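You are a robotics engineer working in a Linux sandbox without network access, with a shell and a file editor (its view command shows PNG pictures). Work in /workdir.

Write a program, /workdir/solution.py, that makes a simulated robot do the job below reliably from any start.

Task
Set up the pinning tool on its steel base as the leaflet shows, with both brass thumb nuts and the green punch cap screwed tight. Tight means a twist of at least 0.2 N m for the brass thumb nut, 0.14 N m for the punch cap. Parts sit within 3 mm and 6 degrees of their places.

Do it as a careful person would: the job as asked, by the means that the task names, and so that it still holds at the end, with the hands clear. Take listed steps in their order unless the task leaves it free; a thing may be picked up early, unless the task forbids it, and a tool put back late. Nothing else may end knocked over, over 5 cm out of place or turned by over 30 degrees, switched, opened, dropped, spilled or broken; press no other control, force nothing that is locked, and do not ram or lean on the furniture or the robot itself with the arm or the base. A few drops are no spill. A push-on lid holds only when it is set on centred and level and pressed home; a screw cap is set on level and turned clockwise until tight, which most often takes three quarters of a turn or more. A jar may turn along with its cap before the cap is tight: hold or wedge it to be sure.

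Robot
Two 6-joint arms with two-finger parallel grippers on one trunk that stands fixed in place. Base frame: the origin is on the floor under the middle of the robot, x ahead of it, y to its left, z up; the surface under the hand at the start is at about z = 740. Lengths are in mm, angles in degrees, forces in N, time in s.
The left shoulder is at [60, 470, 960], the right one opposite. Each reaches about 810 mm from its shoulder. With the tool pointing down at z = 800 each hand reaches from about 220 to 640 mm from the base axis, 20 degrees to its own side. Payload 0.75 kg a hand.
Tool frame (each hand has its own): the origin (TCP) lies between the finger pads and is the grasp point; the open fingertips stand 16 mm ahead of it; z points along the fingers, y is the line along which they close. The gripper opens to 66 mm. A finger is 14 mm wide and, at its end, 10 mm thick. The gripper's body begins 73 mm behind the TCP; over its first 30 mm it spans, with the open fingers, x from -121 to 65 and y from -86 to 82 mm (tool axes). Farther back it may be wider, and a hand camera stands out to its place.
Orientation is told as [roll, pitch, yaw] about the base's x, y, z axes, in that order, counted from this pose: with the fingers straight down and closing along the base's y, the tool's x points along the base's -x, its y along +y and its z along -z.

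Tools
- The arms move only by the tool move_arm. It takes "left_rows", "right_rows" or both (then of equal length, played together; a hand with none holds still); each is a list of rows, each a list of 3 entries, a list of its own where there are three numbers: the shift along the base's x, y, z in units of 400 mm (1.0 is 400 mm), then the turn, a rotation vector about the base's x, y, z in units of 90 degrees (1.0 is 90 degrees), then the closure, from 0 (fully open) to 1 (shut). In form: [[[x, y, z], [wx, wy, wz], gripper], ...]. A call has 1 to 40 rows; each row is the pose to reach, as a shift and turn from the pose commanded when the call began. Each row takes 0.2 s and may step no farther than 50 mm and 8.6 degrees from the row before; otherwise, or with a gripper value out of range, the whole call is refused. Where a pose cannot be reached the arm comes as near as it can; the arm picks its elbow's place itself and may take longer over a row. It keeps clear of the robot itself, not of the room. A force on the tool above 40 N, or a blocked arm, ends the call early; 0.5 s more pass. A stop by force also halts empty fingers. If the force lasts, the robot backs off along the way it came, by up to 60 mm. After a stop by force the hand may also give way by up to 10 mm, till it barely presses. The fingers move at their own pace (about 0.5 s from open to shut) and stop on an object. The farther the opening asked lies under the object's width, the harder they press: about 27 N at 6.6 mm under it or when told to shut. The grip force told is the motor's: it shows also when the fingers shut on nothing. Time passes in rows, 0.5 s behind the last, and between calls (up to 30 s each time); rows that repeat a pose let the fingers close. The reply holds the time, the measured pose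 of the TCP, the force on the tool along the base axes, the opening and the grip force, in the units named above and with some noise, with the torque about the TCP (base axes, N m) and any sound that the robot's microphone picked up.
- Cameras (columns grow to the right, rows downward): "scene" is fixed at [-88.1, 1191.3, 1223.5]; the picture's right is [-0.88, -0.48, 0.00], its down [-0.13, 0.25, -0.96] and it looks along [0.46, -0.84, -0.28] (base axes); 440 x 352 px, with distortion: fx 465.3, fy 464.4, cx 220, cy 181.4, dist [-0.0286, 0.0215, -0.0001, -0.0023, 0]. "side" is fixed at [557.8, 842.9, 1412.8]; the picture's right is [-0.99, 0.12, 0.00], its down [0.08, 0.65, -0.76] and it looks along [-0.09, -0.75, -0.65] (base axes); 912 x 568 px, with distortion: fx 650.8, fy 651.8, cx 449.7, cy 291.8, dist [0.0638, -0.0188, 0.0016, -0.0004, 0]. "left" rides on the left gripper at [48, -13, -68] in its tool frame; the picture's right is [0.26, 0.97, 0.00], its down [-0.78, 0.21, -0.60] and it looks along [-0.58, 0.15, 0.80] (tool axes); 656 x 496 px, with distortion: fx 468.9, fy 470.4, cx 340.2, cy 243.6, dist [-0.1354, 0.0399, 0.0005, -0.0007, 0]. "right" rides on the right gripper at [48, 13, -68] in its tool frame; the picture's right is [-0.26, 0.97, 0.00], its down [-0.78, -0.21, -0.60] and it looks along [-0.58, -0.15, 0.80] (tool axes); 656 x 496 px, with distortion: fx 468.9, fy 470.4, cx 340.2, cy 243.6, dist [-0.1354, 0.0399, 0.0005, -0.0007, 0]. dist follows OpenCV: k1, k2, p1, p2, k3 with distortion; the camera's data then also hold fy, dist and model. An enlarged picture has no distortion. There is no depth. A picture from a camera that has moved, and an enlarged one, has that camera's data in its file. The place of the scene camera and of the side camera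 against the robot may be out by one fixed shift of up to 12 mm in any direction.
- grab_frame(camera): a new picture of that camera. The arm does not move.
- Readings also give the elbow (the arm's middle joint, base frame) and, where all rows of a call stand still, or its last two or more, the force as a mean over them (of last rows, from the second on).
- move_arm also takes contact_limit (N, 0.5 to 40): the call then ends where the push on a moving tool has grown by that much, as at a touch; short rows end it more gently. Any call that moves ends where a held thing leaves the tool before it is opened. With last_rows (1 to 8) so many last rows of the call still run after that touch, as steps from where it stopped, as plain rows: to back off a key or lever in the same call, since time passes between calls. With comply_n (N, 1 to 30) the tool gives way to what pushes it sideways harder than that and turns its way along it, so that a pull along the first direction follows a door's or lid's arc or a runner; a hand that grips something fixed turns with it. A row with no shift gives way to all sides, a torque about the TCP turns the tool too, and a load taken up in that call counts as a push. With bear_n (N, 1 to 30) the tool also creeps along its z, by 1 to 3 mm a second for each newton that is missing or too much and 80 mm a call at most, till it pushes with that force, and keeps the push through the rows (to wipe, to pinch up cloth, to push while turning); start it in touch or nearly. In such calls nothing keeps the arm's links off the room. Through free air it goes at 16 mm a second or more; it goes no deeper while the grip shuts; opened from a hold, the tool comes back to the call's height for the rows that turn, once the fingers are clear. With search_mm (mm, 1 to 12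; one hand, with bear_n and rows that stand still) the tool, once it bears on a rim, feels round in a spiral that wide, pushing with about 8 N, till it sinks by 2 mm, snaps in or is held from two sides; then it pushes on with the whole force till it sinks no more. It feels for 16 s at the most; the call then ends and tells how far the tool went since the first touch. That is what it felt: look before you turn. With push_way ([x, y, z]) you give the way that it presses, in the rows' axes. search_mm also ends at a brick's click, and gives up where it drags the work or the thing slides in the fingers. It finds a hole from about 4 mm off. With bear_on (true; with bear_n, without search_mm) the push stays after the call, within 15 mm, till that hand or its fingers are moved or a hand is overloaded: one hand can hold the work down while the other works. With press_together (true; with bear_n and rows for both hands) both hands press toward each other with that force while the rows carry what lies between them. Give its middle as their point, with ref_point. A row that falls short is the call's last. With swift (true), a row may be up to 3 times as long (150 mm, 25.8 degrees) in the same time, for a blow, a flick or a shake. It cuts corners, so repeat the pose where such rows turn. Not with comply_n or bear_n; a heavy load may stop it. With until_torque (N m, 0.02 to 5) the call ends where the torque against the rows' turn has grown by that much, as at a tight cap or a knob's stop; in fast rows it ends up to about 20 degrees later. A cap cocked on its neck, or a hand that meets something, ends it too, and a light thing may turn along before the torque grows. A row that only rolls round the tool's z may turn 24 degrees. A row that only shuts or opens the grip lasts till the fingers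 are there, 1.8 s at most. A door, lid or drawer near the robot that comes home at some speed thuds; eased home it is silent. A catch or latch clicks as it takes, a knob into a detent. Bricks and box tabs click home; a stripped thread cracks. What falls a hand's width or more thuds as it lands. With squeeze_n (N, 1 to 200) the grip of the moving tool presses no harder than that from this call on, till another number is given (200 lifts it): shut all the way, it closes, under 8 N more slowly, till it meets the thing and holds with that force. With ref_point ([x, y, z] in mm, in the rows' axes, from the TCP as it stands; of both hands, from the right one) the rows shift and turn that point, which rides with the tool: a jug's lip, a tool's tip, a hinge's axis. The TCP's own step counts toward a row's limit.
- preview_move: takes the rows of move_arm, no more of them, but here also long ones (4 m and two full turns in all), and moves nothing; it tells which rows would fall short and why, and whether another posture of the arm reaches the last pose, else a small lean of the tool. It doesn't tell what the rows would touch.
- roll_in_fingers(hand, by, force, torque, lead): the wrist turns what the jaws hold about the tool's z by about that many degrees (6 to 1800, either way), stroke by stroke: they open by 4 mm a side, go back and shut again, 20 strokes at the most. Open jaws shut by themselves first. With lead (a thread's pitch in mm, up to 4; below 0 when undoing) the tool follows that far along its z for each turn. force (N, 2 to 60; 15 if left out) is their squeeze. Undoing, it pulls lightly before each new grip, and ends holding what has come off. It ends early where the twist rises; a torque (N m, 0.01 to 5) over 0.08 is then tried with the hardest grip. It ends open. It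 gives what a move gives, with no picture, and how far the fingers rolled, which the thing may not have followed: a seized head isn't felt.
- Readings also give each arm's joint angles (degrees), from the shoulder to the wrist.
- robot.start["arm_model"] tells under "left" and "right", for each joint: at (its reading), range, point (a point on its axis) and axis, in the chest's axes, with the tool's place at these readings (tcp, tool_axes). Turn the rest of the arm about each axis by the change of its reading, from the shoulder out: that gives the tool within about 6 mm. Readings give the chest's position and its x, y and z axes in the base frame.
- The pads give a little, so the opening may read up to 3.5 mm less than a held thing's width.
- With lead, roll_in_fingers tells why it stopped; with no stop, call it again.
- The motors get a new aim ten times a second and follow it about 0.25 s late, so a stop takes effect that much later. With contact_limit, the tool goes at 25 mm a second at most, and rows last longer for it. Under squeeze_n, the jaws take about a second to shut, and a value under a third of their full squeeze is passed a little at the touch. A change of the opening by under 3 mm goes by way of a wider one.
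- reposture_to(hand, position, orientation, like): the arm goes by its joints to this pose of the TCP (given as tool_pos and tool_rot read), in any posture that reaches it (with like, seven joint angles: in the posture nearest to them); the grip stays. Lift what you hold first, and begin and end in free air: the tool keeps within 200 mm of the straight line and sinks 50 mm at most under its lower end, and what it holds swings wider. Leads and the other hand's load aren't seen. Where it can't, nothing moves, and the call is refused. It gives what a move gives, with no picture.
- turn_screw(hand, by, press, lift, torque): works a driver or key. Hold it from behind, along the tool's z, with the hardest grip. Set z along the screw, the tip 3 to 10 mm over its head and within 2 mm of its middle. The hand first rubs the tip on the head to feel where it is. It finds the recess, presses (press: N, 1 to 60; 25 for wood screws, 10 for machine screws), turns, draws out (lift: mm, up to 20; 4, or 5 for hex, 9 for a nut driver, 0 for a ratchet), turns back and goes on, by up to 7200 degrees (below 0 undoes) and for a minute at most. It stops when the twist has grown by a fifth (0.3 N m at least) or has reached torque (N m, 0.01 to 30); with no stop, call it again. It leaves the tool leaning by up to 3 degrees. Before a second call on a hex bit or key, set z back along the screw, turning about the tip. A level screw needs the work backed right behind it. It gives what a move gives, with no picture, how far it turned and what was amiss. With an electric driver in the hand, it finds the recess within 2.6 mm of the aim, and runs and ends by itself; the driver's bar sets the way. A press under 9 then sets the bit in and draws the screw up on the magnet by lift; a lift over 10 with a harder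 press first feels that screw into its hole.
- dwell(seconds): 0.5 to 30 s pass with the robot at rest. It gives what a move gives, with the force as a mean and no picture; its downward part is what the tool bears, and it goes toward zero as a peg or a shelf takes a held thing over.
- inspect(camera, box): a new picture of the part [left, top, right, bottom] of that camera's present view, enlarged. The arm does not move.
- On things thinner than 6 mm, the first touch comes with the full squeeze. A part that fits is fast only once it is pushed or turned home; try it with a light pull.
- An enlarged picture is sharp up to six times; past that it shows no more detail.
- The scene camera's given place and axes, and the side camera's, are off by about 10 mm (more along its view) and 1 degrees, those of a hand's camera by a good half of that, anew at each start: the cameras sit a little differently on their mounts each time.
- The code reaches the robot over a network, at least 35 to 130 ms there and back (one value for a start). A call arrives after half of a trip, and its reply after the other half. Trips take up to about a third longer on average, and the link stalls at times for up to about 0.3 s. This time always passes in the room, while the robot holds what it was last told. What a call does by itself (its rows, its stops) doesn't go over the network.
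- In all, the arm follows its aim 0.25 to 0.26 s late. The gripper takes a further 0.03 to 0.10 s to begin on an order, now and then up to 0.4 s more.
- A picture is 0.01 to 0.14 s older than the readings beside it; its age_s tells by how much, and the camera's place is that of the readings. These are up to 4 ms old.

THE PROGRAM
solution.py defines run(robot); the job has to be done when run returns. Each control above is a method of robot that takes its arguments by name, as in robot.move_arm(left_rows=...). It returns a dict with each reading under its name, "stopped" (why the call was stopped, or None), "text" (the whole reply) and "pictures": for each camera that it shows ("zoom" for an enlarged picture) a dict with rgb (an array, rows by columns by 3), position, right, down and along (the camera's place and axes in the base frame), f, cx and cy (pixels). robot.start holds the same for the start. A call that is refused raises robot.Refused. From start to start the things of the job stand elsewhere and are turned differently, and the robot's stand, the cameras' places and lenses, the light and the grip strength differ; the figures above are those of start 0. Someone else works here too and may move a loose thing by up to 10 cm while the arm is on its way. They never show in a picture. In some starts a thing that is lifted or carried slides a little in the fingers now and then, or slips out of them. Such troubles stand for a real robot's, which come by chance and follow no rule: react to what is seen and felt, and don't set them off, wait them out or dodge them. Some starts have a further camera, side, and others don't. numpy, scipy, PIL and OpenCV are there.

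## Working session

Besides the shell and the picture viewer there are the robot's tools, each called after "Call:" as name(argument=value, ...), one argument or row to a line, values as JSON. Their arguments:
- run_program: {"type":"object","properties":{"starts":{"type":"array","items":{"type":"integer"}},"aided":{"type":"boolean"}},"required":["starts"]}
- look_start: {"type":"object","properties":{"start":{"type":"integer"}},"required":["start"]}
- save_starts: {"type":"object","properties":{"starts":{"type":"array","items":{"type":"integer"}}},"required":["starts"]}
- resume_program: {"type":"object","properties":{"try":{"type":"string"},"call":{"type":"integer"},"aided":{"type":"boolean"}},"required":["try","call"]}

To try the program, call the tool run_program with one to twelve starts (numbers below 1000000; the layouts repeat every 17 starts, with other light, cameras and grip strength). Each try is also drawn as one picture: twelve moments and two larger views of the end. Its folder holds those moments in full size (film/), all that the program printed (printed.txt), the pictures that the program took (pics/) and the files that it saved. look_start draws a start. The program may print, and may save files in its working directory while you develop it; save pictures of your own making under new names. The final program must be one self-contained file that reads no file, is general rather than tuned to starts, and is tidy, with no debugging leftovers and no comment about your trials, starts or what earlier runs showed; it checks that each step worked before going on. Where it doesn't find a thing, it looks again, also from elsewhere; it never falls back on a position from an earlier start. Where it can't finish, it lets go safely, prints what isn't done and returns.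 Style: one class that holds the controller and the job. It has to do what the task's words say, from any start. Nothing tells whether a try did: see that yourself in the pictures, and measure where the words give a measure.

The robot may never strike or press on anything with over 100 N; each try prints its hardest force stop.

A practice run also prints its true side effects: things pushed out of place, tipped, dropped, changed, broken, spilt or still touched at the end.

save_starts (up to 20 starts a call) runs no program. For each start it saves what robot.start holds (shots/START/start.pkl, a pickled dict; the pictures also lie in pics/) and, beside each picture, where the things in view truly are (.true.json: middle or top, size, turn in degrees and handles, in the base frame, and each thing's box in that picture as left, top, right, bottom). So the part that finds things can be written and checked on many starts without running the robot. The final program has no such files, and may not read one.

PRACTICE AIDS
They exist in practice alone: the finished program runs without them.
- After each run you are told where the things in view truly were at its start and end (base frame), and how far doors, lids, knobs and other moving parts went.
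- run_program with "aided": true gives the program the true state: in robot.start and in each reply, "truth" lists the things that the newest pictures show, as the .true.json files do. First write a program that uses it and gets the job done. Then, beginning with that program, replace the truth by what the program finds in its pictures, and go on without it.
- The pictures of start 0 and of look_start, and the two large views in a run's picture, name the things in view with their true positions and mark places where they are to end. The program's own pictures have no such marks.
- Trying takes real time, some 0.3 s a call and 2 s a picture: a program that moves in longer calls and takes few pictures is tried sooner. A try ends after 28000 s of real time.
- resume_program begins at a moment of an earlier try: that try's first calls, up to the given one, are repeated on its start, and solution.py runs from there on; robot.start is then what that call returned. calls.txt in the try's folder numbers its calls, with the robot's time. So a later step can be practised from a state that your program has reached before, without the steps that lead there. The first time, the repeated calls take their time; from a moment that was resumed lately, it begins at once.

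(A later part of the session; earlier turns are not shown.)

```bash
cd /workdir; cat src/c_pictures.py src/d_job.py
```

```text
# ---------------------------------------------------------------- pictures

GOOD_FIT = 0.5


def camera_pose(picture):
    left, _, right = np.linalg.svd(np.array([picture["right"], picture["down"], picture["along"]], float).T)
    T = pose(picture["position"])
    T[:3, :3] = left @ right
    return T


def edge_field(rgb):
    """The colour structure tensor, scaled by the local brightness."""
    image = cv2.GaussianBlur(rgb.astype(np.float32), (0, 0), 0.8)
    gx, gy = cv2.Scharr(image, -1, 1, 0) / 32, cv2.Scharr(image, -1, 0, 1) / 32
    total = np.ones((1, 3), np.float32)
    scale = (cv2.GaussianBlur(cv2.transform(image, total / 3), (0, 0), 8) + 40) ** -2
    return cv2.merge([cv2.transform(product, total) * scale for product in (gx * gx, gx * gy, gy * gy)])


def project(view, points):
    plane = points[..., :2] / np.maximum(points[..., 2:], 1.0)
    a, b = plane[..., 0], plane[..., 1]
    k1, k2, p1, p2 = view.dist[:4]
    r2 = np.minimum(a * a + b * b, 2.0)
    gain = 1 + k1 * r2 + k2 * r2 * r2
    bent = [a * gain + 2 * p1 * a * b + p2 * (r2 + 2 * a * a), b * gain + p1 * (r2 + 2 * b * b) + 2 * p2 * a * b]
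    return np.stack(bent, -1) * view.focal + view.centre


def rays(view, pixels):
    points = np.c_[(pixels - view.centre) / view.focal, np.ones(len(pixels))]
    for _ in range(6):
        points[:, :2] += (pixels - project(view, points)) / view.focal
    return points


def in_picture(view, pixels, border=3):
    return ((pixels > border) & (pixels < np.array(view.rgb.shape[1::-1]) - 1 - border)).all(-1)


def edge_strength(view, pixels, normals, interpolation=cv2.INTER_CUBIC):
    """Contrast across the given normals at pixels of the form (edge point, sample, 2)."""
    field = cv2.remap(view.field, pixels.astype(np.float32), None, interpolation)
    a, b = normals[..., :1], normals[..., 1:]
    across = field[..., 0] * a * a + 2 * field[..., 1] * a * b + field[..., 2] * b * b
    return np.sqrt(np.maximum(3 * across - 2 * (field[..., 0] + field[..., 2]), 0))


def nearby_edges(view, pixels, normals, reach):
    """Offsets and qualities of the four strongest edges along each normal."""
    steps = np.arange(-reach - 1, reach + 1.01, 0.5)
    strength = edge_strength(view, pixels[:, None] + steps[:, None] * normals[:, None], normals)
    before, middle, after = strength[:, :-2], strength[:, 1:-1], strength[:, 2:]
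    peaks = np.where((middle > before) & (middle >= after), middle, 0)
    best = np.argsort(-peaks, 1)[:, :4]
    before, peaks, after = (np.take_along_axis(array, best, 1) for array in (before, peaks, after))
    fine = 0.25 * (before - after) / np.minimum(before - 2 * peaks + after, -1e-9) * (peaks > 0)
    return steps[1:-1][best] + fine, np.clip((peaks - 0.012) / 0.05, 0, 1)


def trace(view, form, C, covered):
    """The outline of a shape at the camera-frame pose C, as far as the picture can show it."""
    points, stretches = outline(form, inv(C)[:3, 3])
    seen = apply(C, points)
    pixels = project(view, seen)
    tangents = project(view, apply(C, points + stretches)) - pixels
    lengths = norm(tangents) + 1e-9
    keep = in_picture(view, pixels) & (seen[:, 2] > 20)
    keep[keep] = ~covered(seen[keep])
    normals = np.c_[tangents[:, 1], -tangents[:, 0]] / lengths[:, None]
    return Record(points=points[keep], pixels=pixels[keep], normals=normals[keep], lengths=lengths[keep],
                  share=keep.sum() / max(len(keep), 1))


def pixel_rates(view, C, line):
    """How far each outline point moves along its normal for a twist of the shape."""
    seen = apply(C, line.points)
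    rates = np.stack([((project(view, seen + 0.05 * axis) - line.pixels) * line.normals).sum(1) / 0.05
                      for axis in C[:3, :3].T], 1)
    return np.c_[rates, np.cross(line.points, rates)]


def coarse_offsets(view, line, rates, covariance, window):
    """Searches shifts and the two next likeliest deformations for the best lie of an outline."""
    values, vectors = np.linalg.eigh(covariance)
    modes = rates @ vectors * np.sqrt(np.maximum(values, 0))
    modes -= line.normals @ np.linalg.lstsq(line.normals, modes, rcond=None)[0]
    modes, sizes, _ = np.linalg.svd(modes / np.sqrt(len(modes)), full_matrices=False)
    modes *= np.sqrt(len(modes))
    amounts = [np.linspace(-2.2, 2.2, 2 * min(int(size / 1.5), 5) + 1) * size * (size > 1.5) for size in sizes[:2]]
    steps = np.arange(-window, window + 1, max(2, window / 22))
    shifts = np.stack(np.meshgrid(steps, steps), -1).reshape(-1, 2)
    every = slice(None, None, len(modes) // 70 + 1)
    soft = Record(field=cv2.GaussianBlur(view.field, (0, 0), 1.8) * 2) if window > 25 else view
    best = (-1, None)
    for bend in (a * modes[:, 0] + b * modes[:, 1] for a in amounts[0] for b in amounts[1]):
        pixels = (line.pixels + bend[:, None] * line.normals)[every, None] + shifts
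        strength = np.minimum(edge_strength(soft, pixels, line.normals[every], cv2.INTER_LINEAR) / 0.07, 1)
        support = np.average(strength, 0, line.lengths[every]) - 0.05 * norm(shifts) / window
        if support.max() > best[0]:
            best = (support.max(), bend + line.normals @ shifts[support.argmax()])
    return best[1]


def fit(view, form, expected, covariance, covered):
    """Fits a shape to the edges near its expected camera-frame pose; None if it is out of sight."""
    C, line = expected, trace(view, form, expected, covered)
    if len(line.points) < 12:
        return None
    rates = pixel_rates(view, C, line)
    reach = np.clip(2.5 * np.sqrt(np.percentile(((rates @ covariance) * rates).sum(1), 80)), 3, 80)
    if reach > 8:
        wanted = coarse_offsets(view, line, rates, covariance, reach)
        C = C @ twist(np.linalg.solve(covariance @ rates.T @ rates + np.eye(6), covariance @ rates.T @ wanted))
        reach = np.clip(np.ptp(line.pixels, axis=0).max() / 12, 4, min(reach, 16))
    for reach in np.geomspace(reach, 2, 2 + int(reach > 4) + int(reach > 8)):
        line = trace(view, form, C, covered)
        if len(line.points) < 12:
            return None
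        offsets, quality = nearby_edges(view, line.pixels, line.normals, reach)
        rates, moved, step = pixel_rates(view, C, line), untwist(inv(expected) @ C), np.zeros(6)
        for scale in np.geomspace(reach * 0.6, max(reach * 0.25, 0.6), 6):
            miss = offsets - (rates @ step)[:, None]
            belief = quality * np.exp(-0.5 * (miss / scale) ** 2)
            belief /= belief.sum(1, keepdims=True) + 0.25
            # Errors of neighbouring edge points are alike: 10 pixels of edge count as one reading.
            weighted = rates.T * np.minimum(line.lengths / 10, 1) / scale**2
            information = (weighted * belief.sum(1)) @ rates
            pull = weighted @ (belief * offsets).sum(1) + information @ moved
            step = np.linalg.solve(covariance @ information + np.eye(6), covariance @ pull) - moved
        C = C @ twist(step)
    support = (quality * np.exp(-0.5 * (miss / 0.9) ** 2)).max(1)
    return Record(pose=C, score=np.average(support, weights=line.lengths), share=line.share, line=line,
                  length=line.lengths.sum(), information=information, pull=pull)


def edge_pixels(view):
    """The crests of the picture's edges, and a neighbour along the edge for each."""
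    xx, xy, yy = cv2.split(view.field)
    strength = np.sqrt(np.hypot(xx - yy, 2 * xy))
    rows, columns = np.nonzero(strength[2:-2, 2:-2] > 0.028)
    rows, columns = rows + 2, columns + 2
    angle = 0.5 * np.arctan2(2 * xy[rows, columns], (xx - yy)[rows, columns])
    du, dv = np.round(np.cos(angle)).astype(int), np.round(np.sin(angle)).astype(int)
    crest = strength[rows, columns] > np.maximum(strength[rows + dv, columns + du], strength[rows - dv, columns - du])
    pixels = np.c_[columns, rows][crest].astype(float)
    return pixels, pixels + np.c_[-np.sin(angle), np.cos(angle)][crest]


HUES = {"orange": (-15, 27), "yellow": (27, 75), "green": (75, 165), "mat": (165, 208), "blue": (208, 255)}


def colour_masks(rgb):
    hue, saturation, value = cv2.split(cv2.cvtColor(cv2.blur(rgb, (2, 2)).astype(np.float32), cv2.COLOR_RGB2HSV))
    hue = (hue + 15) % 360 - 15
    vivid = (saturation > 0.24) & (saturation * value > 11)
    masks = {name: vivid & (hue >= low) & (hue < high) for name, (low, high) in HUES.items()}
    masks["grey"], masks["brass"] = ~vivid, vivid & (hue > 15) & (hue < 140)
    return masks


def vote(form, rest, edges, count):
    """The likeliest table poses of a shape, by letting level edges vote for its place and turn."""
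    points, stretches = outline(form, apply(inv(rest), np.array([[1.0, 2, 3000]]))[0])
    points, stretches = apply(rest, points), stretches @ rest[:3, :3].T
    level = np.abs(stretches[:, 2]) < 0.2 * norm(stretches)
    every = slice(None, None, level.sum() // 70 + 1)
    points, stretches = points[level][every], stretches[level][every]
    cell = np.clip(form.radius / 18, 2.5, 5)
    turns = 1 if form.round and abs(rest[2, 2]) > 0.9 else int(np.clip(form.radius * 1.5, 36, 72))
    hits = edges.foot[:, None] + edges.slope[:, None] * points[:, 2:]
    yaw = edges.angle[:, None] - np.arctan2(stretches[:, 1], stretches[:, 0])
    arm = (points[:, 0] + 1j * points[:, 1]) * np.exp(1j * yaw)
    arm = np.stack([arm.real, arm.imag], -1)
    low = edges.foot.min(0) - 30
    size = ((edges.foot.max(0) + 30 - low) / cell).astype(int) + 1
    outward = (points[:, :2] - points[:, :2].mean(0)) / np.ptp(points[:, :2], axis=0)
    sides = np.round(np.arctan2(outward[:, 1], outward[:, 0]) * 2 / np.pi) % 4
    centres, angles = np.stack([hits - arm, hits + arm]), np.stack([yaw, yaw + np.pi])
    index = np.clip(np.round((centres - low) / cell).astype(int), 0, size - 1)
    flat = (np.round(angles / (2 * np.pi) * turns).astype(int) % turns * size[0] + index[..., 0]) * size[1]
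    flat, tally = flat + index[..., 1], 0
    # The four sides of the shape are counted apart, so that one long line cannot outvote a whole outline.
    for side in (sides == number for number in np.unique(sides)):
        weights = np.broadcast_to(edges.length[:, None] / side.sum(), flat[..., side].shape)
        votes = np.bincount(flat[..., side].ravel(), weights.ravel(), turns * size.prod()).astype(np.float32)
        votes = np.array([cv2.GaussianBlur(layer, (3, 3), 0) for layer in votes.reshape(turns, *size)])
        tally = tally + np.sqrt(np.sqrt(2 * votes + np.roll(votes, 1, 0) + np.roll(votes, -1, 0)))
    found = []
    for _ in range(count):
        k, i, j = np.unravel_index(tally.argmax(), tally.shape)
        found.append(pose([*(low + cell * np.array([i, j])), 0]) @ spin(Z, 360 * k / turns) @ rest)
        near = round(max(8, form.radius / 4) / cell)
        tally[np.arange(k - 3, k + 4) % turns, max(i - near, 0):i + near + 1, max(j - near, 0):j + near + 1] = 0
    return found


# ---------------------------------------------------------------- what the parts are and where they go

KINDS = {"leaflet": (1, "grey"), "rack": (1, "blue"), "base": (1, "grey"), "nest": (1, "orange"),
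         "bush": (1, "brass"), "clamp": (2, "grey"), "nut": (2, "brass"), "pillar": (2, "grey"),
         "spring": (2, "yellow"), "bar": (1, "grey"), "punch": (1, "grey"), "cap": (1, "green")}
LANDMARKS = ("base", "rack", "bar", "nest")
SMALL_PARTS = ("spring", "cap", "nut", "bush", "clamp", "punch")
UPRIGHT = np.eye(4)
RESTS = {"punch": [pose([-22, 0, 2]) @ spin(Y, 81.5)]}

# Ways to hold a part: the point held, the closing axis (None: any across a round part), the
# width there, how far the fingertips go below that point, and a penalty.
GRIPS = {
    "nest": [((x, 0, 7), Y, 58, 5, abs(x) / 4) for x in (0, -24, 24)],
    "bush": [((0, 0, 19.5), None, 16, 5.5, 0)],
    "clamp": [((0, 0, 5.5), Y, 20, 4, 0), ((0, 0, 5.5), X, 44, 4, 1)],
    "nut": [((0, 0, 9.5), None, 27.6, 6.5, 0)],
    "pillar": [((0, 0, 62), None, 12, 14, 0)],
    "spring": [((0, 0, 29), None, 21.8, 12, 0)],
    "bar": [((0, 0, 8), Y, 44, 6, 0), ((0, -8, 20), None, 20, 4.5, 12)],
    "punch": [((0, 0, 40), None, 14.8, 6, 0)],
    "cap": [((0, 0, 14), None, 31.6, 9, 0)],
}
LEANS = np.arange(-44, 53, 4)
PAD = np.array([(x, 0, z) for x in np.linspace(-5, 9, 8) for z in np.linspace(-10, 16, 27)])
STANDOFF, RELEASE = 50, 9
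SYMMETRIES = {kind: np.array([spin(Z, yaw) for yaw in range(0, 360, 15 if form.round else 180 if kind == "clamp" else 360)])
              for kind, form in SHAPES.items()}

# The leaflet's steps: the kind of part, what it sits on and its place there, how far above that
# place it first meets its pin or hole, and how far above it the part may be let go.
STEPS = [Record(kind=kind, support=support, place=(x, y, z), entry=entry, drop=drop)
         for kind, support, xs, y, z, entry, drop in (
             ("nest", "base", [0], -3, 20, 9.7, 0), ("bush", "nest", [0], 17, 0, 12, 0),
             ("clamp", "base", [-56, 56], -22, 32, 24, 0), ("nut", "base", [-56, 56], -22, 41, 15, 0),
             ("pillar", "base", [-68, 68], 22, 6, 14, 0), ("spring", "base", [-68, 68], 22, 20, 71, 0),
             ("bar", "base", [0], 22, 60, 31, 0), ("punch", "bar", [0], -8, -10, 34, 7), ("cap", "bar", [0], -8, 14, 20, 0))
         for x in xs]
TIGHT = {"nut": 0.2, "cap": 0.14}

# Hand poses for looking over the table: x, y toward the arm's own side, z, yaw and lean in degrees.
SURVEYS = [[(330, 560, 970, -85, 0), (570, 580, 965, -85, 0), (480, 400, 970, -5, 0), (520, 280, 955, -150, 0),
            (420, 330, 960, -85, 0), (430, 160, 965, -20, -5), (350, 120, 960, -75, 0)],
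           [(330, 480, 965, 0, -10), (560, 500, 955, -20, 5), (560, 420, 955, -120, 0), (400, 560, 960, -120, 0),
            (280, 300, 965, 0, -12), (520, 200, 955, -70, 5), (280, 110, 965, -10, -12), (400, 250, 955, 80, 0)]]
PARK = (300, 540, 1020, 0, 0)


class Trouble(Exception):
    """A step did not go as planned."""


class PinningToolJob:
    """Controller for both arms, the estimate of the scene, and the steps of the leaflet."""

    def __init__(self, robot):
        self.robot = robot
        self.table = 740.0
        self.arms, self.views, self.planned = {}, [], []
        for index, hand in enumerate(HANDS):
            tool = self.tool_reading(robot.start, hand)
            mount = inv(tool) @ camera_pose(robot.start["pictures"][hand])
            q = inverse(hand, tool)
            self.arms[hand] = Record(q=q, aim=q, command=q, q_seen=q, bias=np.zeros(6), side=np.zeros(6),
                                     closure=0.0, width=OPEN, told_mount=mount, mount=mount, offset=np.zeros(6),
                                     wander=np.zeros(6), slot=1 + 18 * index, held=None, parked=False)
        self.things = [Record(name=f"{kind} {number + 1}" if count > 1 else kind, kind=kind, form=SHAPES[kind],
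                              pose=None, holder=None, placed=False)
                       for kind, (count, _) in KINDS.items() for number in range(count)]
        for index, thing in enumerate(self.things):
            thing.slot = slice(37 + 6 * index, 43 + 6 * index)
        self.reset_covariance()

    def of(self, kind):
        return [thing for thing in self.things if thing.kind == kind]

    def known(self):
        return [thing for thing in self.things if thing.pose is not None]

    def log(self, *words):
        pass

    # ------------------------------------------------------------ the estimate

    def reset_covariance(self):
        """State: table height; per arm joint offsets, their wander and the camera mount; all things."""
        arm = np.r_[np.radians([1.5, 1.2, 1.2, 3, 2, 2]), [WANDER] * 6, [0.4] * 3, [0.15 * DEG] * 3]
        self.covariance = np.diag(np.r_[0.5, arm, arm, np.zeros(6 * len(self.things))] ** 2)
        for thing in self.known():
            if thing.kind != "pillar":
                self.set_down(thing, thing.pose, spread(30, 0.1, 0.1, 5))

    def derive(self, thing, T, rates, covariance):
        """Gives a thing a new pose, whose error follows the state by these rates and has a part of its own."""
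        change = np.eye(len(self.covariance))
        change[thing.slot] = rates
        thing.pose, self.covariance = T, change @ self.covariance @ change.T
        self.covariance[thing.slot, thing.slot] += covariance

    def set_down(self, thing, T, covariance, support=None):
        """Sets a thing on the table or on a support, with an uncertainty told along the world's axes."""
        own, rates = own_axes(T), np.zeros((6, len(self.covariance)))
        if support is None:
            rates[:, 0] = own[:, 2]
        else:
            rates[:, support.slot] = adjoint(inv(T) @ support.pose)
        self.derive(thing, T, rates, own @ covariance @ own.T)
        if thing.kind == "rack":
            for pillar, x in zip(self.of("pillar"), (-58, 58)):
                self.set_down(pillar, T @ pose([x, 0, 6]), spread(0.3, 0.2, 0.6, 1), thing)

    def tool(self, hand, q=None):
        """Where the tool truly is at these joint readings."""
        arm = self.arms[hand]
        return forward(hand, (arm.q if q is None else q) + arm.offset + arm.wander)

    def joints_for(self, hand, T):
        """The joint readings at which the tool truly has this pose."""
        return inverse(hand, T) - self.arms[hand].offset - self.arms[hand].wander

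    def place_of(self, thing):
        return self.tool(thing.holder) @ thing.pose if thing.holder else thing.pose

    def on_tool(self, hand, q, frame):
        """The pose of a frame that rides with the tool, and how its error depends on the state."""
        arm = self.arms[hand]
        tool, points, axes = chain(hand, q + arm.offset + arm.wander)
        joints = adjoint(inv(tool @ frame)) @ np.c_[np.cross(points, axes), axes].T
        rates = np.zeros((6, len(self.covariance)))
        rates[:, arm.slot:arm.slot + 12] = np.c_[joints, joints]
        return tool @ frame, rates

    def camera(self, view):
        arm = self.arms[view.hand]
        T, rates = self.on_tool(view.hand, view.q, arm.mount)
        rates[:, arm.slot + 12:arm.slot + 18] = np.eye(6)
        return T, rates

    def correct(self, rates, result):
        """Kalman update with the information that a fit has gained."""
        shared = self.covariance @ rates.T
        gain = shared @ inv(np.eye(6) + result.information @ rates @ shared)
        change = gain @ result.pull
        self.covariance -= gain @ result.information @ shared.T
        self.covariance = (self.covariance + self.covariance.T) / 2
        self.table += change[0]
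        for arm in self.arms.values():
            offset, wander, mount = change[arm.slot:arm.slot + 18].reshape(3, 6)
            arm.offset, arm.wander, arm.mount = arm.offset + offset, arm.wander + wander, arm.mount @ twist(mount)
        for thing in self.known():
            thing.pose = thing.pose @ twist(change[thing.slot])

    def let_wander(self, hand, q):
        """Part of the joints' error is new after a change of posture."""
        arm = self.arms[hand]
        kept = 0.95 * np.exp(-norm(q - arm.q_seen) / (30 * DEG))
        part = slice(arm.slot + 6, arm.slot + 12)
        self.covariance[part] *= kept
        self.covariance[:, part] *= kept
        self.covariance[part, part] += (1 - kept**2) * WANDER**2 * np.eye(6)
        arm.wander, arm.q_seen = arm.wander * kept, q

    # ------------------------------------------------------------ seeing

    def make_view(self, hand, picture):
        arm = self.arms[hand]
        return Record(hand=hand, width=arm.width, q=inverse(hand, camera_pose(picture) @ inv(arm.told_mount)),
                      rgb=picture["rgb"], field=edge_field(picture["rgb"]), colours=colour_masks(picture["rgb"]),
                      focal=np.array([picture["f"], picture.get("fy", picture["f"])]),
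                      centre=np.array([picture["cx"], picture["cy"]]), dist=picture.get("dist", np.zeros(5)))

    def take_view(self, hand):
        view = self.make_view(hand, self.robot.grab_frame(camera=hand)["pictures"][hand])
        self.arms[hand].q = view.q
        return view

    def cover(self, view, apart=(), margin=0.5):
        """A test of which camera-frame points lie behind the fingers or behind other things."""
        mount, camera = self.arms[view.hand].mount, self.camera(view)[0]
        others = [(thing.form, inv(thing.pose) @ (mount if thing.holder else camera)) for thing in self.known()
                  if all(thing is not other for other in apart) and thing.holder in (None, view.hand)]

        def covered(points):
            result = behind_fingers(view.width, mount[:3, 3], apply(mount, points), margin + 0.3)
            for form, T in others:
                local, eye = apply(T, points), T[:3, 3]
                near = norm(np.cross(local - eye, form.middle - eye)) < (form.radius + 4) * norm(local - eye)
                if near.any():
                    result[near] |= hidden(form.solids, eye, local[near], margin)
            return result
        return covered

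    def expect(self, view, thing):
        """A thing's pose in the camera's frame, and how its error depends on the state."""
        arm = self.arms[view.hand]
        camera, rates = self.camera(view)
        if thing.holder:
            camera, rates[:, arm.slot:arm.slot + 12] = arm.mount, 0
        C = inv(camera) @ thing.pose
        rates = -adjoint(inv(C)) @ rates
        rates[:, thing.slot] += np.eye(6)
        return C, rates

    def sight(self, view, thing, C, covariance):
        """The fit of a thing's shape, or None if too little of it can be in view."""
        middle = apply(C, thing.form.middle[None])[0]
        if (np.abs(middle[:2]) > middle[2] * np.array([0.9, 0.65]) + 1.4 * thing.form.radius).any():
            return None
        result = fit(view, thing.form, C, covariance, self.cover(view, [thing]))
        return result if result and result.length > 60 and (result.share > 0.3 or result.length > 400) else None

    def track(self, view, thing, doubts=()):
        """Refines a thing's pose in a view; a doubt (a wider spread) is taken up if the fit gains clearly by it."""
        C, rates = self.expect(view, thing)
        covariance = rates @ self.covariance @ rates.T
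        best, taken = self.sight(view, thing, C, covariance), 0
        for doubt in doubts:
            result = self.sight(view, thing, C, covariance + doubt)
            if result and result.score > max(GOOD_FIT, best.score + 0.07 if best else 0):
                self.log("doubt", thing.name, best and best.score, result.score, untwist(inv(C) @ result.pose) * [1, 1, 1, 57, 57, 57])
                best, taken = result, doubt
        if best and best.score > GOOD_FIT:
            self.covariance[thing.slot, thing.slot] += taken
            self.correct(rates, best)
        return best

    def absorb(self, view, doubts=None):
        """Refines the estimate with every known thing in the view; gives the fits by name."""
        self.let_wander(view.hand, view.q)
        doubts = doubts or {}
        things = [thing for thing in self.known() if thing.kind != "leaflet" and thing.holder in (None, view.hand)]
        things.sort(key=lambda thing: (not thing.holder, -thing.form.radius))
        return {thing.name: self.track(view, thing, doubts.get(thing.name, ())) for thing in things}

    def calibrate_mount(self, views):
        """Finds how a camera sits on its hand from the outline of the fingers."""
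        arm = self.arms[views[0].hand]
        doubt = adjoint(arm.told_mount) @ spread(5.5, 5.5, 0.6, 0.6) @ adjoint(arm.told_mount).T
        best = (0, arm.told_mount)
        for first in range(len(views)):
            C, covariance, scores = inv(arm.told_mount), doubt, []
            for view in views[first:] + views[:first]:
                result = fit(view, finger_outline(view.width, view.hand), C, covariance,
                             lambda points: np.zeros(len(points), bool))
                scores.append(result.score if result else 0)
                if scores[-1] > 0.6:
                    C, covariance = result.pose, inv(inv(covariance) + 0.2 * result.information)
            best = max(best, (np.mean(scores), inv(C)), key=lambda entry: entry[0])
            if min(scores) > 0.75:
                break
        arm.mount = best[1]
        return best[0]
```

```bash
cd /workdir; cat src/e_find.py src/f_move.py
```

```text
    # ------------------------------------------------------------ finding things

    def loose_edges(self, views, apart=()):
        """By colour, the edges on the mat that no known thing explains, as rays and directions over the table."""
        rows = []
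        for view in views:
            pixels, neighbours = edge_pixels(view)
            near = {name: cv2.blur(mask.astype(np.float32), (41, 41) if name == "mat" else (7, 7))[
                pixels[:, 1].astype(int), pixels[:, 0].astype(int)] > 0.15 for name, mask in view.colours.items()}
            camera, ray = self.camera(view)[0], rays(view, pixels)
            way = ray @ camera[:3, :3].T
            depth = (self.table - camera[2, 3]) / np.minimum(way[:, 2], -0.05)
            foot = camera[:2, 3] + way[:, :2] * depth[:, None]
            along = np.cross(np.cross(ray, rays(view, neighbours)) @ camera[:3, :3].T, Z)
            keep = near["mat"] & (depth < 520) & (np.abs(foot - [520, 80]) < [380, 640]).all(1)
            keep[keep] = ~self.cover(view, apart, 2.0)((ray * depth[:, None])[keep])
            rows.append(np.c_[foot, way[:, :2] / way[:, 2:], np.arctan2(along[:, 1], along[:, 0]), depth,
                              np.transpose(list(near.values()))][keep])
        rows, edges = np.vstack(rows), {}
        for column, name in enumerate(views[0].colours):
            own = rows[rows[:, 6 + column] > 0]
            own = own[::len(own) // 12000 + 1]
            edges[name] = Record(foot=own[:, :2], slope=own[:, 2:4], angle=own[:, 4], length=np.sqrt(own[:, 5]))
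        return edges

    @staticmethod
    def colour_share(view, kind, result):
        pixels = result.line.pixels
        inner = np.vstack([pixels + (pixels.mean(0) - pixels) * depth for depth in (0.1, 0.25)]).round().astype(int)
        return view.colours[KINDS[kind][1]][inner[:, 1], inner[:, 0]].mean()

    def judge(self, thing, T, views):
        """Tries a pose for a thing in several views; gives the support for it and the refined pose."""
        own = own_axes(T)
        covariance = own @ spread(3, 0.1, 0.1, min(8, 250 / thing.form.radius)) @ own.T
        scores, weights, colours, first = [], [], [], None
        for view in sorted(views, key=lambda view: norm(self.camera(view)[0][:3, 3] - T[:3, 3])):
            camera, rates = self.camera(view)
            C = inv(camera) @ T
            rates = adjoint(inv(C)) @ rates
            noise = rates @ self.covariance @ rates.T
            result = self.sight(view, thing, C, covariance + noise)
            if result is None or (not scores and result.share < 0.4):
                continue
            first = first or result
            scores.append(result.score)
            weights.append(result.share * np.sqrt(result.length))
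            colours.append(self.colour_share(view, thing.kind, result))
            if result.score > 0.45:
                step = covariance @ inv(np.eye(6) + result.information @ (covariance + noise))
                T, covariance = T @ twist(step @ result.pull), covariance - step @ result.information @ covariance
            if len(scores) == 6 or (len(scores) == 2 and max(scores) < 0.4):
                break
        if not scores:
            return Record(thing=thing, pose=T, score=0, views=0, colour=0, share=0)
        return Record(thing=thing, pose=T, score=np.average(scores, weights=weights), views=len(scores),
                      colour=np.average(colours, weights=weights), share=first.share, seen=first.pose)

    def candidates(self, thing, views, edges, count):
        edges = edges[KINDS[thing.kind][1]]
        if len(edges.foot) < 10:
            return []
        return [self.judge(thing, pose(self.table * Z) @ T, views)
                for rest in RESTS.get(thing.kind, [UPRIGHT]) for T in vote(thing.form, rest, edges, count)]



    def mat_seen(self, views, places):
        """For places on the table: whether a view shows bare mat there, and whether any shows them at all."""
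        points = np.c_[places, np.full(len(places), self.table)]
        bare, shown = np.zeros((2, len(points)), bool)
        for view in views:
            seen, mount = apply(inv(self.camera(view)[0]), points), self.arms[view.hand].mount
            pixels = project(view, seen)
            clear = in_picture(view, pixels) & (seen[:, 2] > 20) & (norm(seen) < 650)
            clear[clear] = ~behind_fingers(view.width, mount[:3, 3], apply(mount, seen[clear]))
            mat = cv2.blur(view.colours["mat"].astype(np.float32), (5, 5)) > 0.9
            bare[clear] |= mat[pixels[clear, 1].round().astype(int), pixels[clear, 0].round().astype(int)]
            shown |= clear
        return bare, shown

    def find_leaflet(self, views):
        """The standing leaflet covers an oblong of the mat that is bare in front and at both sides."""
        cell, grid = 4, np.mgrid[200:1000:4, -500:700:4]
        bare, shown = self.mat_seen(views, grid.reshape(2, -1).T)
        evidence = (1.5 * bare - 0.5 * shown).astype(np.float32).reshape(grid.shape[1:])
        offsets = np.mgrid[-65:66, -65:66] * cell
        best = (0.7, None)
        for yaw in np.arange(-20, 20.1, 1):
            depth, aside = np.tensordot(rot(-yaw * DEG * Z)[:2, :2], offsets, 1)
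            inside = (depth > 0) & (depth < 100) & (np.abs(aside) < 210)
            around = (depth > -24) & (depth < 100) & (np.abs(aside) < 234) & ~inside
            kernel = around / around.sum() - 2 * inside / inside.sum()
            match = cv2.filter2D(evidence, -1, kernel.astype(np.float32), borderType=cv2.BORDER_CONSTANT)
            if match.max() > best[0]:
                best = (match.max(), pose([*grid.reshape(2, -1)[:, match.argmax()], self.table]) @ spin(Z, yaw - 90))
        if best[1] is not None:
            self.set_down(self.of("leaflet")[0], best[1] @ spin(X, 54), spread(1, 1, 0.1, 0.1))

    def find_landmark(self, views):
        """Starts off an arm's calibration with one large thing, found in a single view."""
        best = Record(merit=0)
        for view in views:
            edges = self.loose_edges([view], self.things)
            for kind in LANDMARKS:
                for found in self.candidates(self.of(kind)[0], [view], edges, 2):
                    found.view, found.merit = view, found.score * found.share**0.5 * (found.colour > 0.4)
                    best = max(best, found, key=lambda entry: entry.merit)
            if best.merit > 0.72:
                break
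        if best.merit < 0.5:
            return 0
        if best.thing.pose is None:
            self.set_down(best.thing, best.pose, spread(40, 0.1, 0.1, 8))
        expected, rates = self.expect(best.view, best.thing)
        information = inv(spread(1.5, 3, 1, 1))
        self.correct(rates, Record(information=information, pull=information @ untwist(inv(expected) @ best.seen)))
        for view in sorted(views, key=lambda view: norm(view.q - best.view.q)):
            self.absorb(view)
        return best.merit

    def missing(self, kinds):
        return [thing for thing in self.things if thing.pose is None and thing.kind in kinds]

    def find_things(self, views, voters, kinds):
        """Looks for the missing things of these kinds; the best supported find claims its place first."""
        wanted = {thing.kind: thing for thing in self.missing(kinds)}
        if not wanted:
            return
        edges = self.loose_edges(voters)
        finds = [found for kind, thing in wanted.items()
                 for found in self.candidates(thing, views, edges, 3 if kind in LANDMARKS else 6)]
        for found in sorted(finds, key=lambda found: -found.score):
            missing = self.missing([found.thing.kind])
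            middle = apply(found.pose, found.thing.form.middle[None])
            free = all(distance(other.form.solids, apply(inv(other.pose), middle))[0] > 9
                       for other in self.known() if not other.holder)
            if found.score > 0.42 and free:
                self.log('find', found.thing.kind, found.pose[:2, 3], found.score, found.colour, found.views)
            if missing and free and found.score > 0.55 and found.colour > 0.4 and found.views > 1:
                self.set_down(missing[0], found.pose, spread(2, 0.1, 0.1, min(3, 100 / found.thing.form.radius)))

    def interpret(self, views):
        """Finds what is still missing in a set of views, refining the calibration as things turn up."""
        by_hand = [[view for view in views if view.hand == hand] for hand in HANDS]
        for voters in (views, *by_hand, views):
            for kinds in (LANDMARKS, SMALL_PARTS):
                before = len(self.known())
                if voters:
                    self.find_things(views, voters, kinds)
                if len(self.known()) > before:
                    for view in views:
                        self.absorb(view)

    def survey(self):
        """Looks over the table with both hands till every thing is found and both arms are calibrated."""
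        views, started = [], set()
        for number, poses in enumerate(SURVEYS):
            for hand in HANDS:
                own = []
                for entry in poses:
                    self.travel(hand, self.mirrored(hand, entry), OPEN)
                    own.append(self.take_view(hand))
                if number == 0:
                    self.set_fingers(hand, 26)
                    self.log("mount", self.calibrate_mount([own[0], self.take_view(hand), own[3], own[4]]))
                if hand in started or self.find_landmark(own[::-1]):
                    started.add(hand)
                views += own
            usable = [view for view in views if view.hand in started]
            if usable:
                self.find_leaflet(usable)
                self.interpret(usable)
                self.reset_covariance()
                for view in sorted(usable, key=lambda view: abs(self.camera(view)[0][1, 3])):
                    self.absorb(view)
                self.find_leaflet(usable)
            if len(started) == 2 and not self.missing(KINDS):
                break
        self.views = views
        self.log("survey", [thing.name for thing in self.missing(KINDS)], [np.degrees(arm.offset) for arm in self.arms.values()])
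        if len(started) < 2 or self.missing(["base", "leaflet"]):
            raise Trouble("the base or the leaflet is not found")

    # ------------------------------------------------------------ moving

    @staticmethod
    def tool_reading(reply, hand):
        roll, pitch, yaw = reply[hand + "_tool_rot"]
        return pose(reply[hand + "_tool_pos"]) @ spin(Z, yaw) @ spin(Y, pitch) @ spin(X, roll) @ DOWN

    @staticmethod
    def mirrored(hand, entry):
        x, y, z, yaw, lean = entry
        side = 1 if hand == "left" else -1
        return pointing_down([x, side * y, z], side * yaw, lean)

    def note(self, reply):
        for hand, arm in self.arms.items():
            arm.q, arm.width = inverse(hand, self.tool_reading(reply, hand)), reply[hand + "_width"]
        return reply

    def play(self, hand, commands, **options):
        """Sends joint commands as rows, in as many calls as they need; ends at a stop."""
        arm, tools = self.arms[hand], [forward(hand, q) for q in commands]
        done = 0
        while done < len(commands):
            origin, rows = forward(hand, arm.command), []
            for T in tools[done:done + 40]:
                turn = unrot(T[:3, :3] @ origin[:3, :3].T) / (90 * DEG)
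                if norm(turn) > 1.7:
                    break
                rows.append([((T[:3, 3] - origin[:3, 3]) / 400).tolist(), turn.tolist(), float(arm.closure)])
            done += len(rows)
            reply = self.note(self.robot.move_arm(**{hand + "_rows": rows}, **options))
            arm.command = commands[done - 1]
            if reply["stopped"]:
                self.log("stopped", reply["stopped"])
                arm.command, arm.aim, arm.side = arm.q, arm.q, np.zeros(6)
                break
        return reply

    def glide(self, hand, a, b, pace):
        """Joint commands from a to b, easing in and out, with rows of at most pace mm."""
        b = np.clip(b, -JOINT_STOP, JOINT_STOP)
        tools = [forward(hand, q) for q in np.linspace(a, b, 7)]
        steps = np.array([untwist(inv(T) @ U) for T, U in zip(tools, tools[1:])])
        rows = 6 * max(norm(steps[:, :3]).max() / pace, norm(steps[:, 3:]).max() / (7.5 * DEG))
        count = int(rows) + (3 if rows > 1.5 else 1)
        shares = np.minimum(np.minimum(np.arange(count) + 1, count - np.arange(count)), 2)
        return list(a + np.outer(np.cumsum(shares) / shares.sum(), b - a))

    def drive(self, hand, aims, pace=35, load=0, **options):
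        """Moves through joint readings, leading each joint by its sag and by the dead band of its friction."""
        arm = self.arms[hand]
        commands, here = [arm.command], arm.q
        for aim in aims:
            moving = np.abs(aim - here) > 0.01 * DEG
            arm.side = np.where(moving, np.sign(aim - here), arm.side)
            command = np.where(moving, aim + arm.bias + arm.side * SLACK + load, commands[-1])
            commands += self.glide(hand, commands[-1], command, pace)
            here = aim
        arm.aim, arm.parked = here, False
        reply = self.play(hand, commands[1:], **options)
        if reply["stopped"] and not options:
            raise Trouble(f"the {hand} arm was stopped: {reply['stopped']}")
        return reply

    def learn(self, hand, gain=0.8):
        """In free air, takes what the joints fell short of their aim into the next commands."""
        arm = self.arms[hand]
        arm.bias = np.clip(arm.bias + gain * (arm.aim - arm.q), -3 * DEG, 3 * DEG)

    def set_fingers(self, hand, opening, rows=3, **options):
        arm = self.arms[hand]
        arm.closure = np.clip(1 - opening / OPEN, 0, 1)
        return self.play(hand, [arm.command] * rows, **options)

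    def slide(self, hand, T, pace=15):
        """Moves the tool on a straight line to a pose nearby."""
        start = self.tool(hand)
        shift, turn = T[:3, 3] - start[:3, 3], unrot(start[:3, :3].T @ T[:3, :3])
        count = int(norm(shift) / 25) + 1
        self.drive(hand, [self.joints_for(hand, pose(shift * k / count) @ start @ pose(turn=turn * k / count))
                          for k in range(1, count + 1)], pace)

    def steer(self, hand, T, tolerance, point=(0, 0, 0), tries=4):
        """Brings a point of the tool to where it is at the pose T; wrist joints that are nearly right stay still."""
        arm, point = self.arms[hand], np.array([point], float)
        for attempt in range(tries + 1):
            aim = self.joints_for(hand, T)
            still = np.abs(aim - arm.q) < 0.6 * DEG
            error = norm(apply(T, point) - apply(self.tool(hand), point))[0]
            if attempt == tries or (error < tolerance and still[3:].all()):
                break
            aim[3:] = np.where(still[3:], arm.q[3:], aim[3:])
            for _ in range(2):
                rates, now = self.point_rates(hand, aim, point)
                aim[:3] += np.linalg.solve(rates[:, :3], apply(T, point)[0] - now)
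            self.drive(hand, [aim], 12)
            self.learn(hand)
        self.log("steer", attempt, error)
        return error

    def point_rates(self, hand, q, point):
        """How a point of the tool moves with each joint, and where it is."""
        arm = self.arms[hand]
        tool, points, axes = chain(hand, q + arm.offset + arm.wander)
        place = apply(tool, np.reshape(point, (1, 3)))[0]
        return np.cross(axes, place - points).T, place

    def align(self, hand, T, point, tolerance=0.5, tries=6):
        """Trims the sideways place of a point of the tool with the waist and the wrist's pitch alone."""
        arm, goal = self.arms[hand], apply(T, np.array([point], float))[0]
        for attempt in range(tries + 1):
            rates, now = self.point_rates(hand, arm.q, point)
            error = (goal - now)[:2]
            self.log("  align", attempt, error, now[2] - goal[2])
            if attempt == tries or norm(error) < tolerance + 0.06 * attempt:
                break
            rates = rates[:2, [0, 4]]
            change = np.linalg.lstsq(rates, error, rcond=None)[0]
            aim = arm.q.copy()
            aim[[0, 4]] += np.clip(change, -2 * DEG, 2 * DEG) * (np.abs(change) * norm(rates.T) > 0.6 * tolerance)
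            self.drive(hand, [aim], 12)
            self.learn(hand, 0.6)
        return norm(error)

    # ------------------------------------------------------------ keeping clear

    def clearance(self, tools, balls, apart=(), on_table=0):
        """For a stack of tool poses, the least gap to the table and to the things; some balls may go near the table."""
        points = apply(tools, balls[:, :3])
        gaps = (points[..., 2] - self.table - balls[:, 3])[:, on_table:].min(1)
        low, high = points.min(1) - 70, points.max(1) + 70
        for thing in self.known() + self.planned:
            middle = apply(thing.pose, thing.form.middle[None])
            near = norm(middle - np.clip(middle, low, high)) < thing.form.radius
            if near.any() and not thing.holder and all(thing is not other for other in apart):
                local = apply(inv(thing.pose), points[near])
                gaps[near] = np.minimum(gaps[near], (distance(thing.form.solids, local) - balls[:, 3]).min(1))
        return gaps

    def route_margin(self, hand, corners, balls):
        """How much more room than needed a path through these joint readings has; less is needed near its ends."""
        path = np.vstack([np.linspace(a, b, int(np.abs(b - a).max() / (2.5 * DEG)) + 3)
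                          for a, b in zip(corners, corners[1:])])
        tools = np.array([self.tool(hand, q) for q in path])
        gaps = self.clearance(tools, balls)
        needed = np.full(len(path), 20.0)
        for end in (0, -1):
            needed = np.minimum(needed, gaps[end] - 2 + 0.25 * norm(tools[:, :3, 3] - tools[end, :3, 3]))
        return (gaps - needed).min()

    def travel(self, hand, T, opening=None):
        """Takes the tool to a pose by the lowest of a few routes that is clear."""
        arm = self.arms[hand]
        for other in HANDS:
            if other != hand:
                self.park(other)
        if opening is not None:
            arm.closure = 1 - opening / OPEN
        balls = hand_balls(hand, max(arm.width, opening or 0))
        if arm.held:
            part = part_balls(arm.held.form)
            balls = np.vstack([balls, np.c_[apply(arm.held.pose, part[:, :3]), part[:, 3]]])
        ends, best = (self.tool(hand), T), (-np.inf, None)
        for lift, tuck in [(lift, tuck) for lift in (0, 25, 50, 80, 120, 170) for tuck in (0, 40, 100)]:
            height = max(end[2, 3] for end in ends) + lift
            corners = [arm.q]
            for end in ends if lift + tuck else ():
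                inward = (SHOULDER[hand] - end[:3, 3]) * [1, 1, 0]
                corners.append(self.joints_for(hand, pose(inward / norm(inward) * tuck) @ raised(end, height - end[2, 3])))
            corners.append(self.joints_for(hand, T))
            if within_limits(np.reshape(corners[1:-1], (-1, 6)), 4 * DEG).all():
                best = max(best, (self.route_margin(hand, corners, balls), corners), key=lambda entry: entry[0])
            if best[0] >= 0:
                break
        self.log("travel", hand, T[:3, 3], lift, tuck, best[0])
        if best[0] < -8:
            raise Trouble(f"no clear way for the {hand} hand")
        self.drive(hand, best[1][1:], 28 if arm.held else 40)
        self.learn(hand)

    def park(self, hand):
        arm = self.arms[hand]
        if not arm.parked:
            others = [other for other in self.arms.values() if other is not arm]
            was, others[0].parked = others[0].parked, True
            self.travel(hand, self.mirrored(hand, PARK))
            arm.parked, others[0].parked = True, was

    def start_arms(self):
        """Parks both arms by their joints, which also tells where they are commanded to be."""
        for hand, arm in self.arms.items():
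            T = self.mirrored(hand, PARK)
            self.note(self.robot.reposture_to(hand=hand, position=T[:3, 3].tolist(), orientation=[0, 0, 0]))
            arm.command = arm.aim = inverse(hand, T)
            arm.parked = True
```

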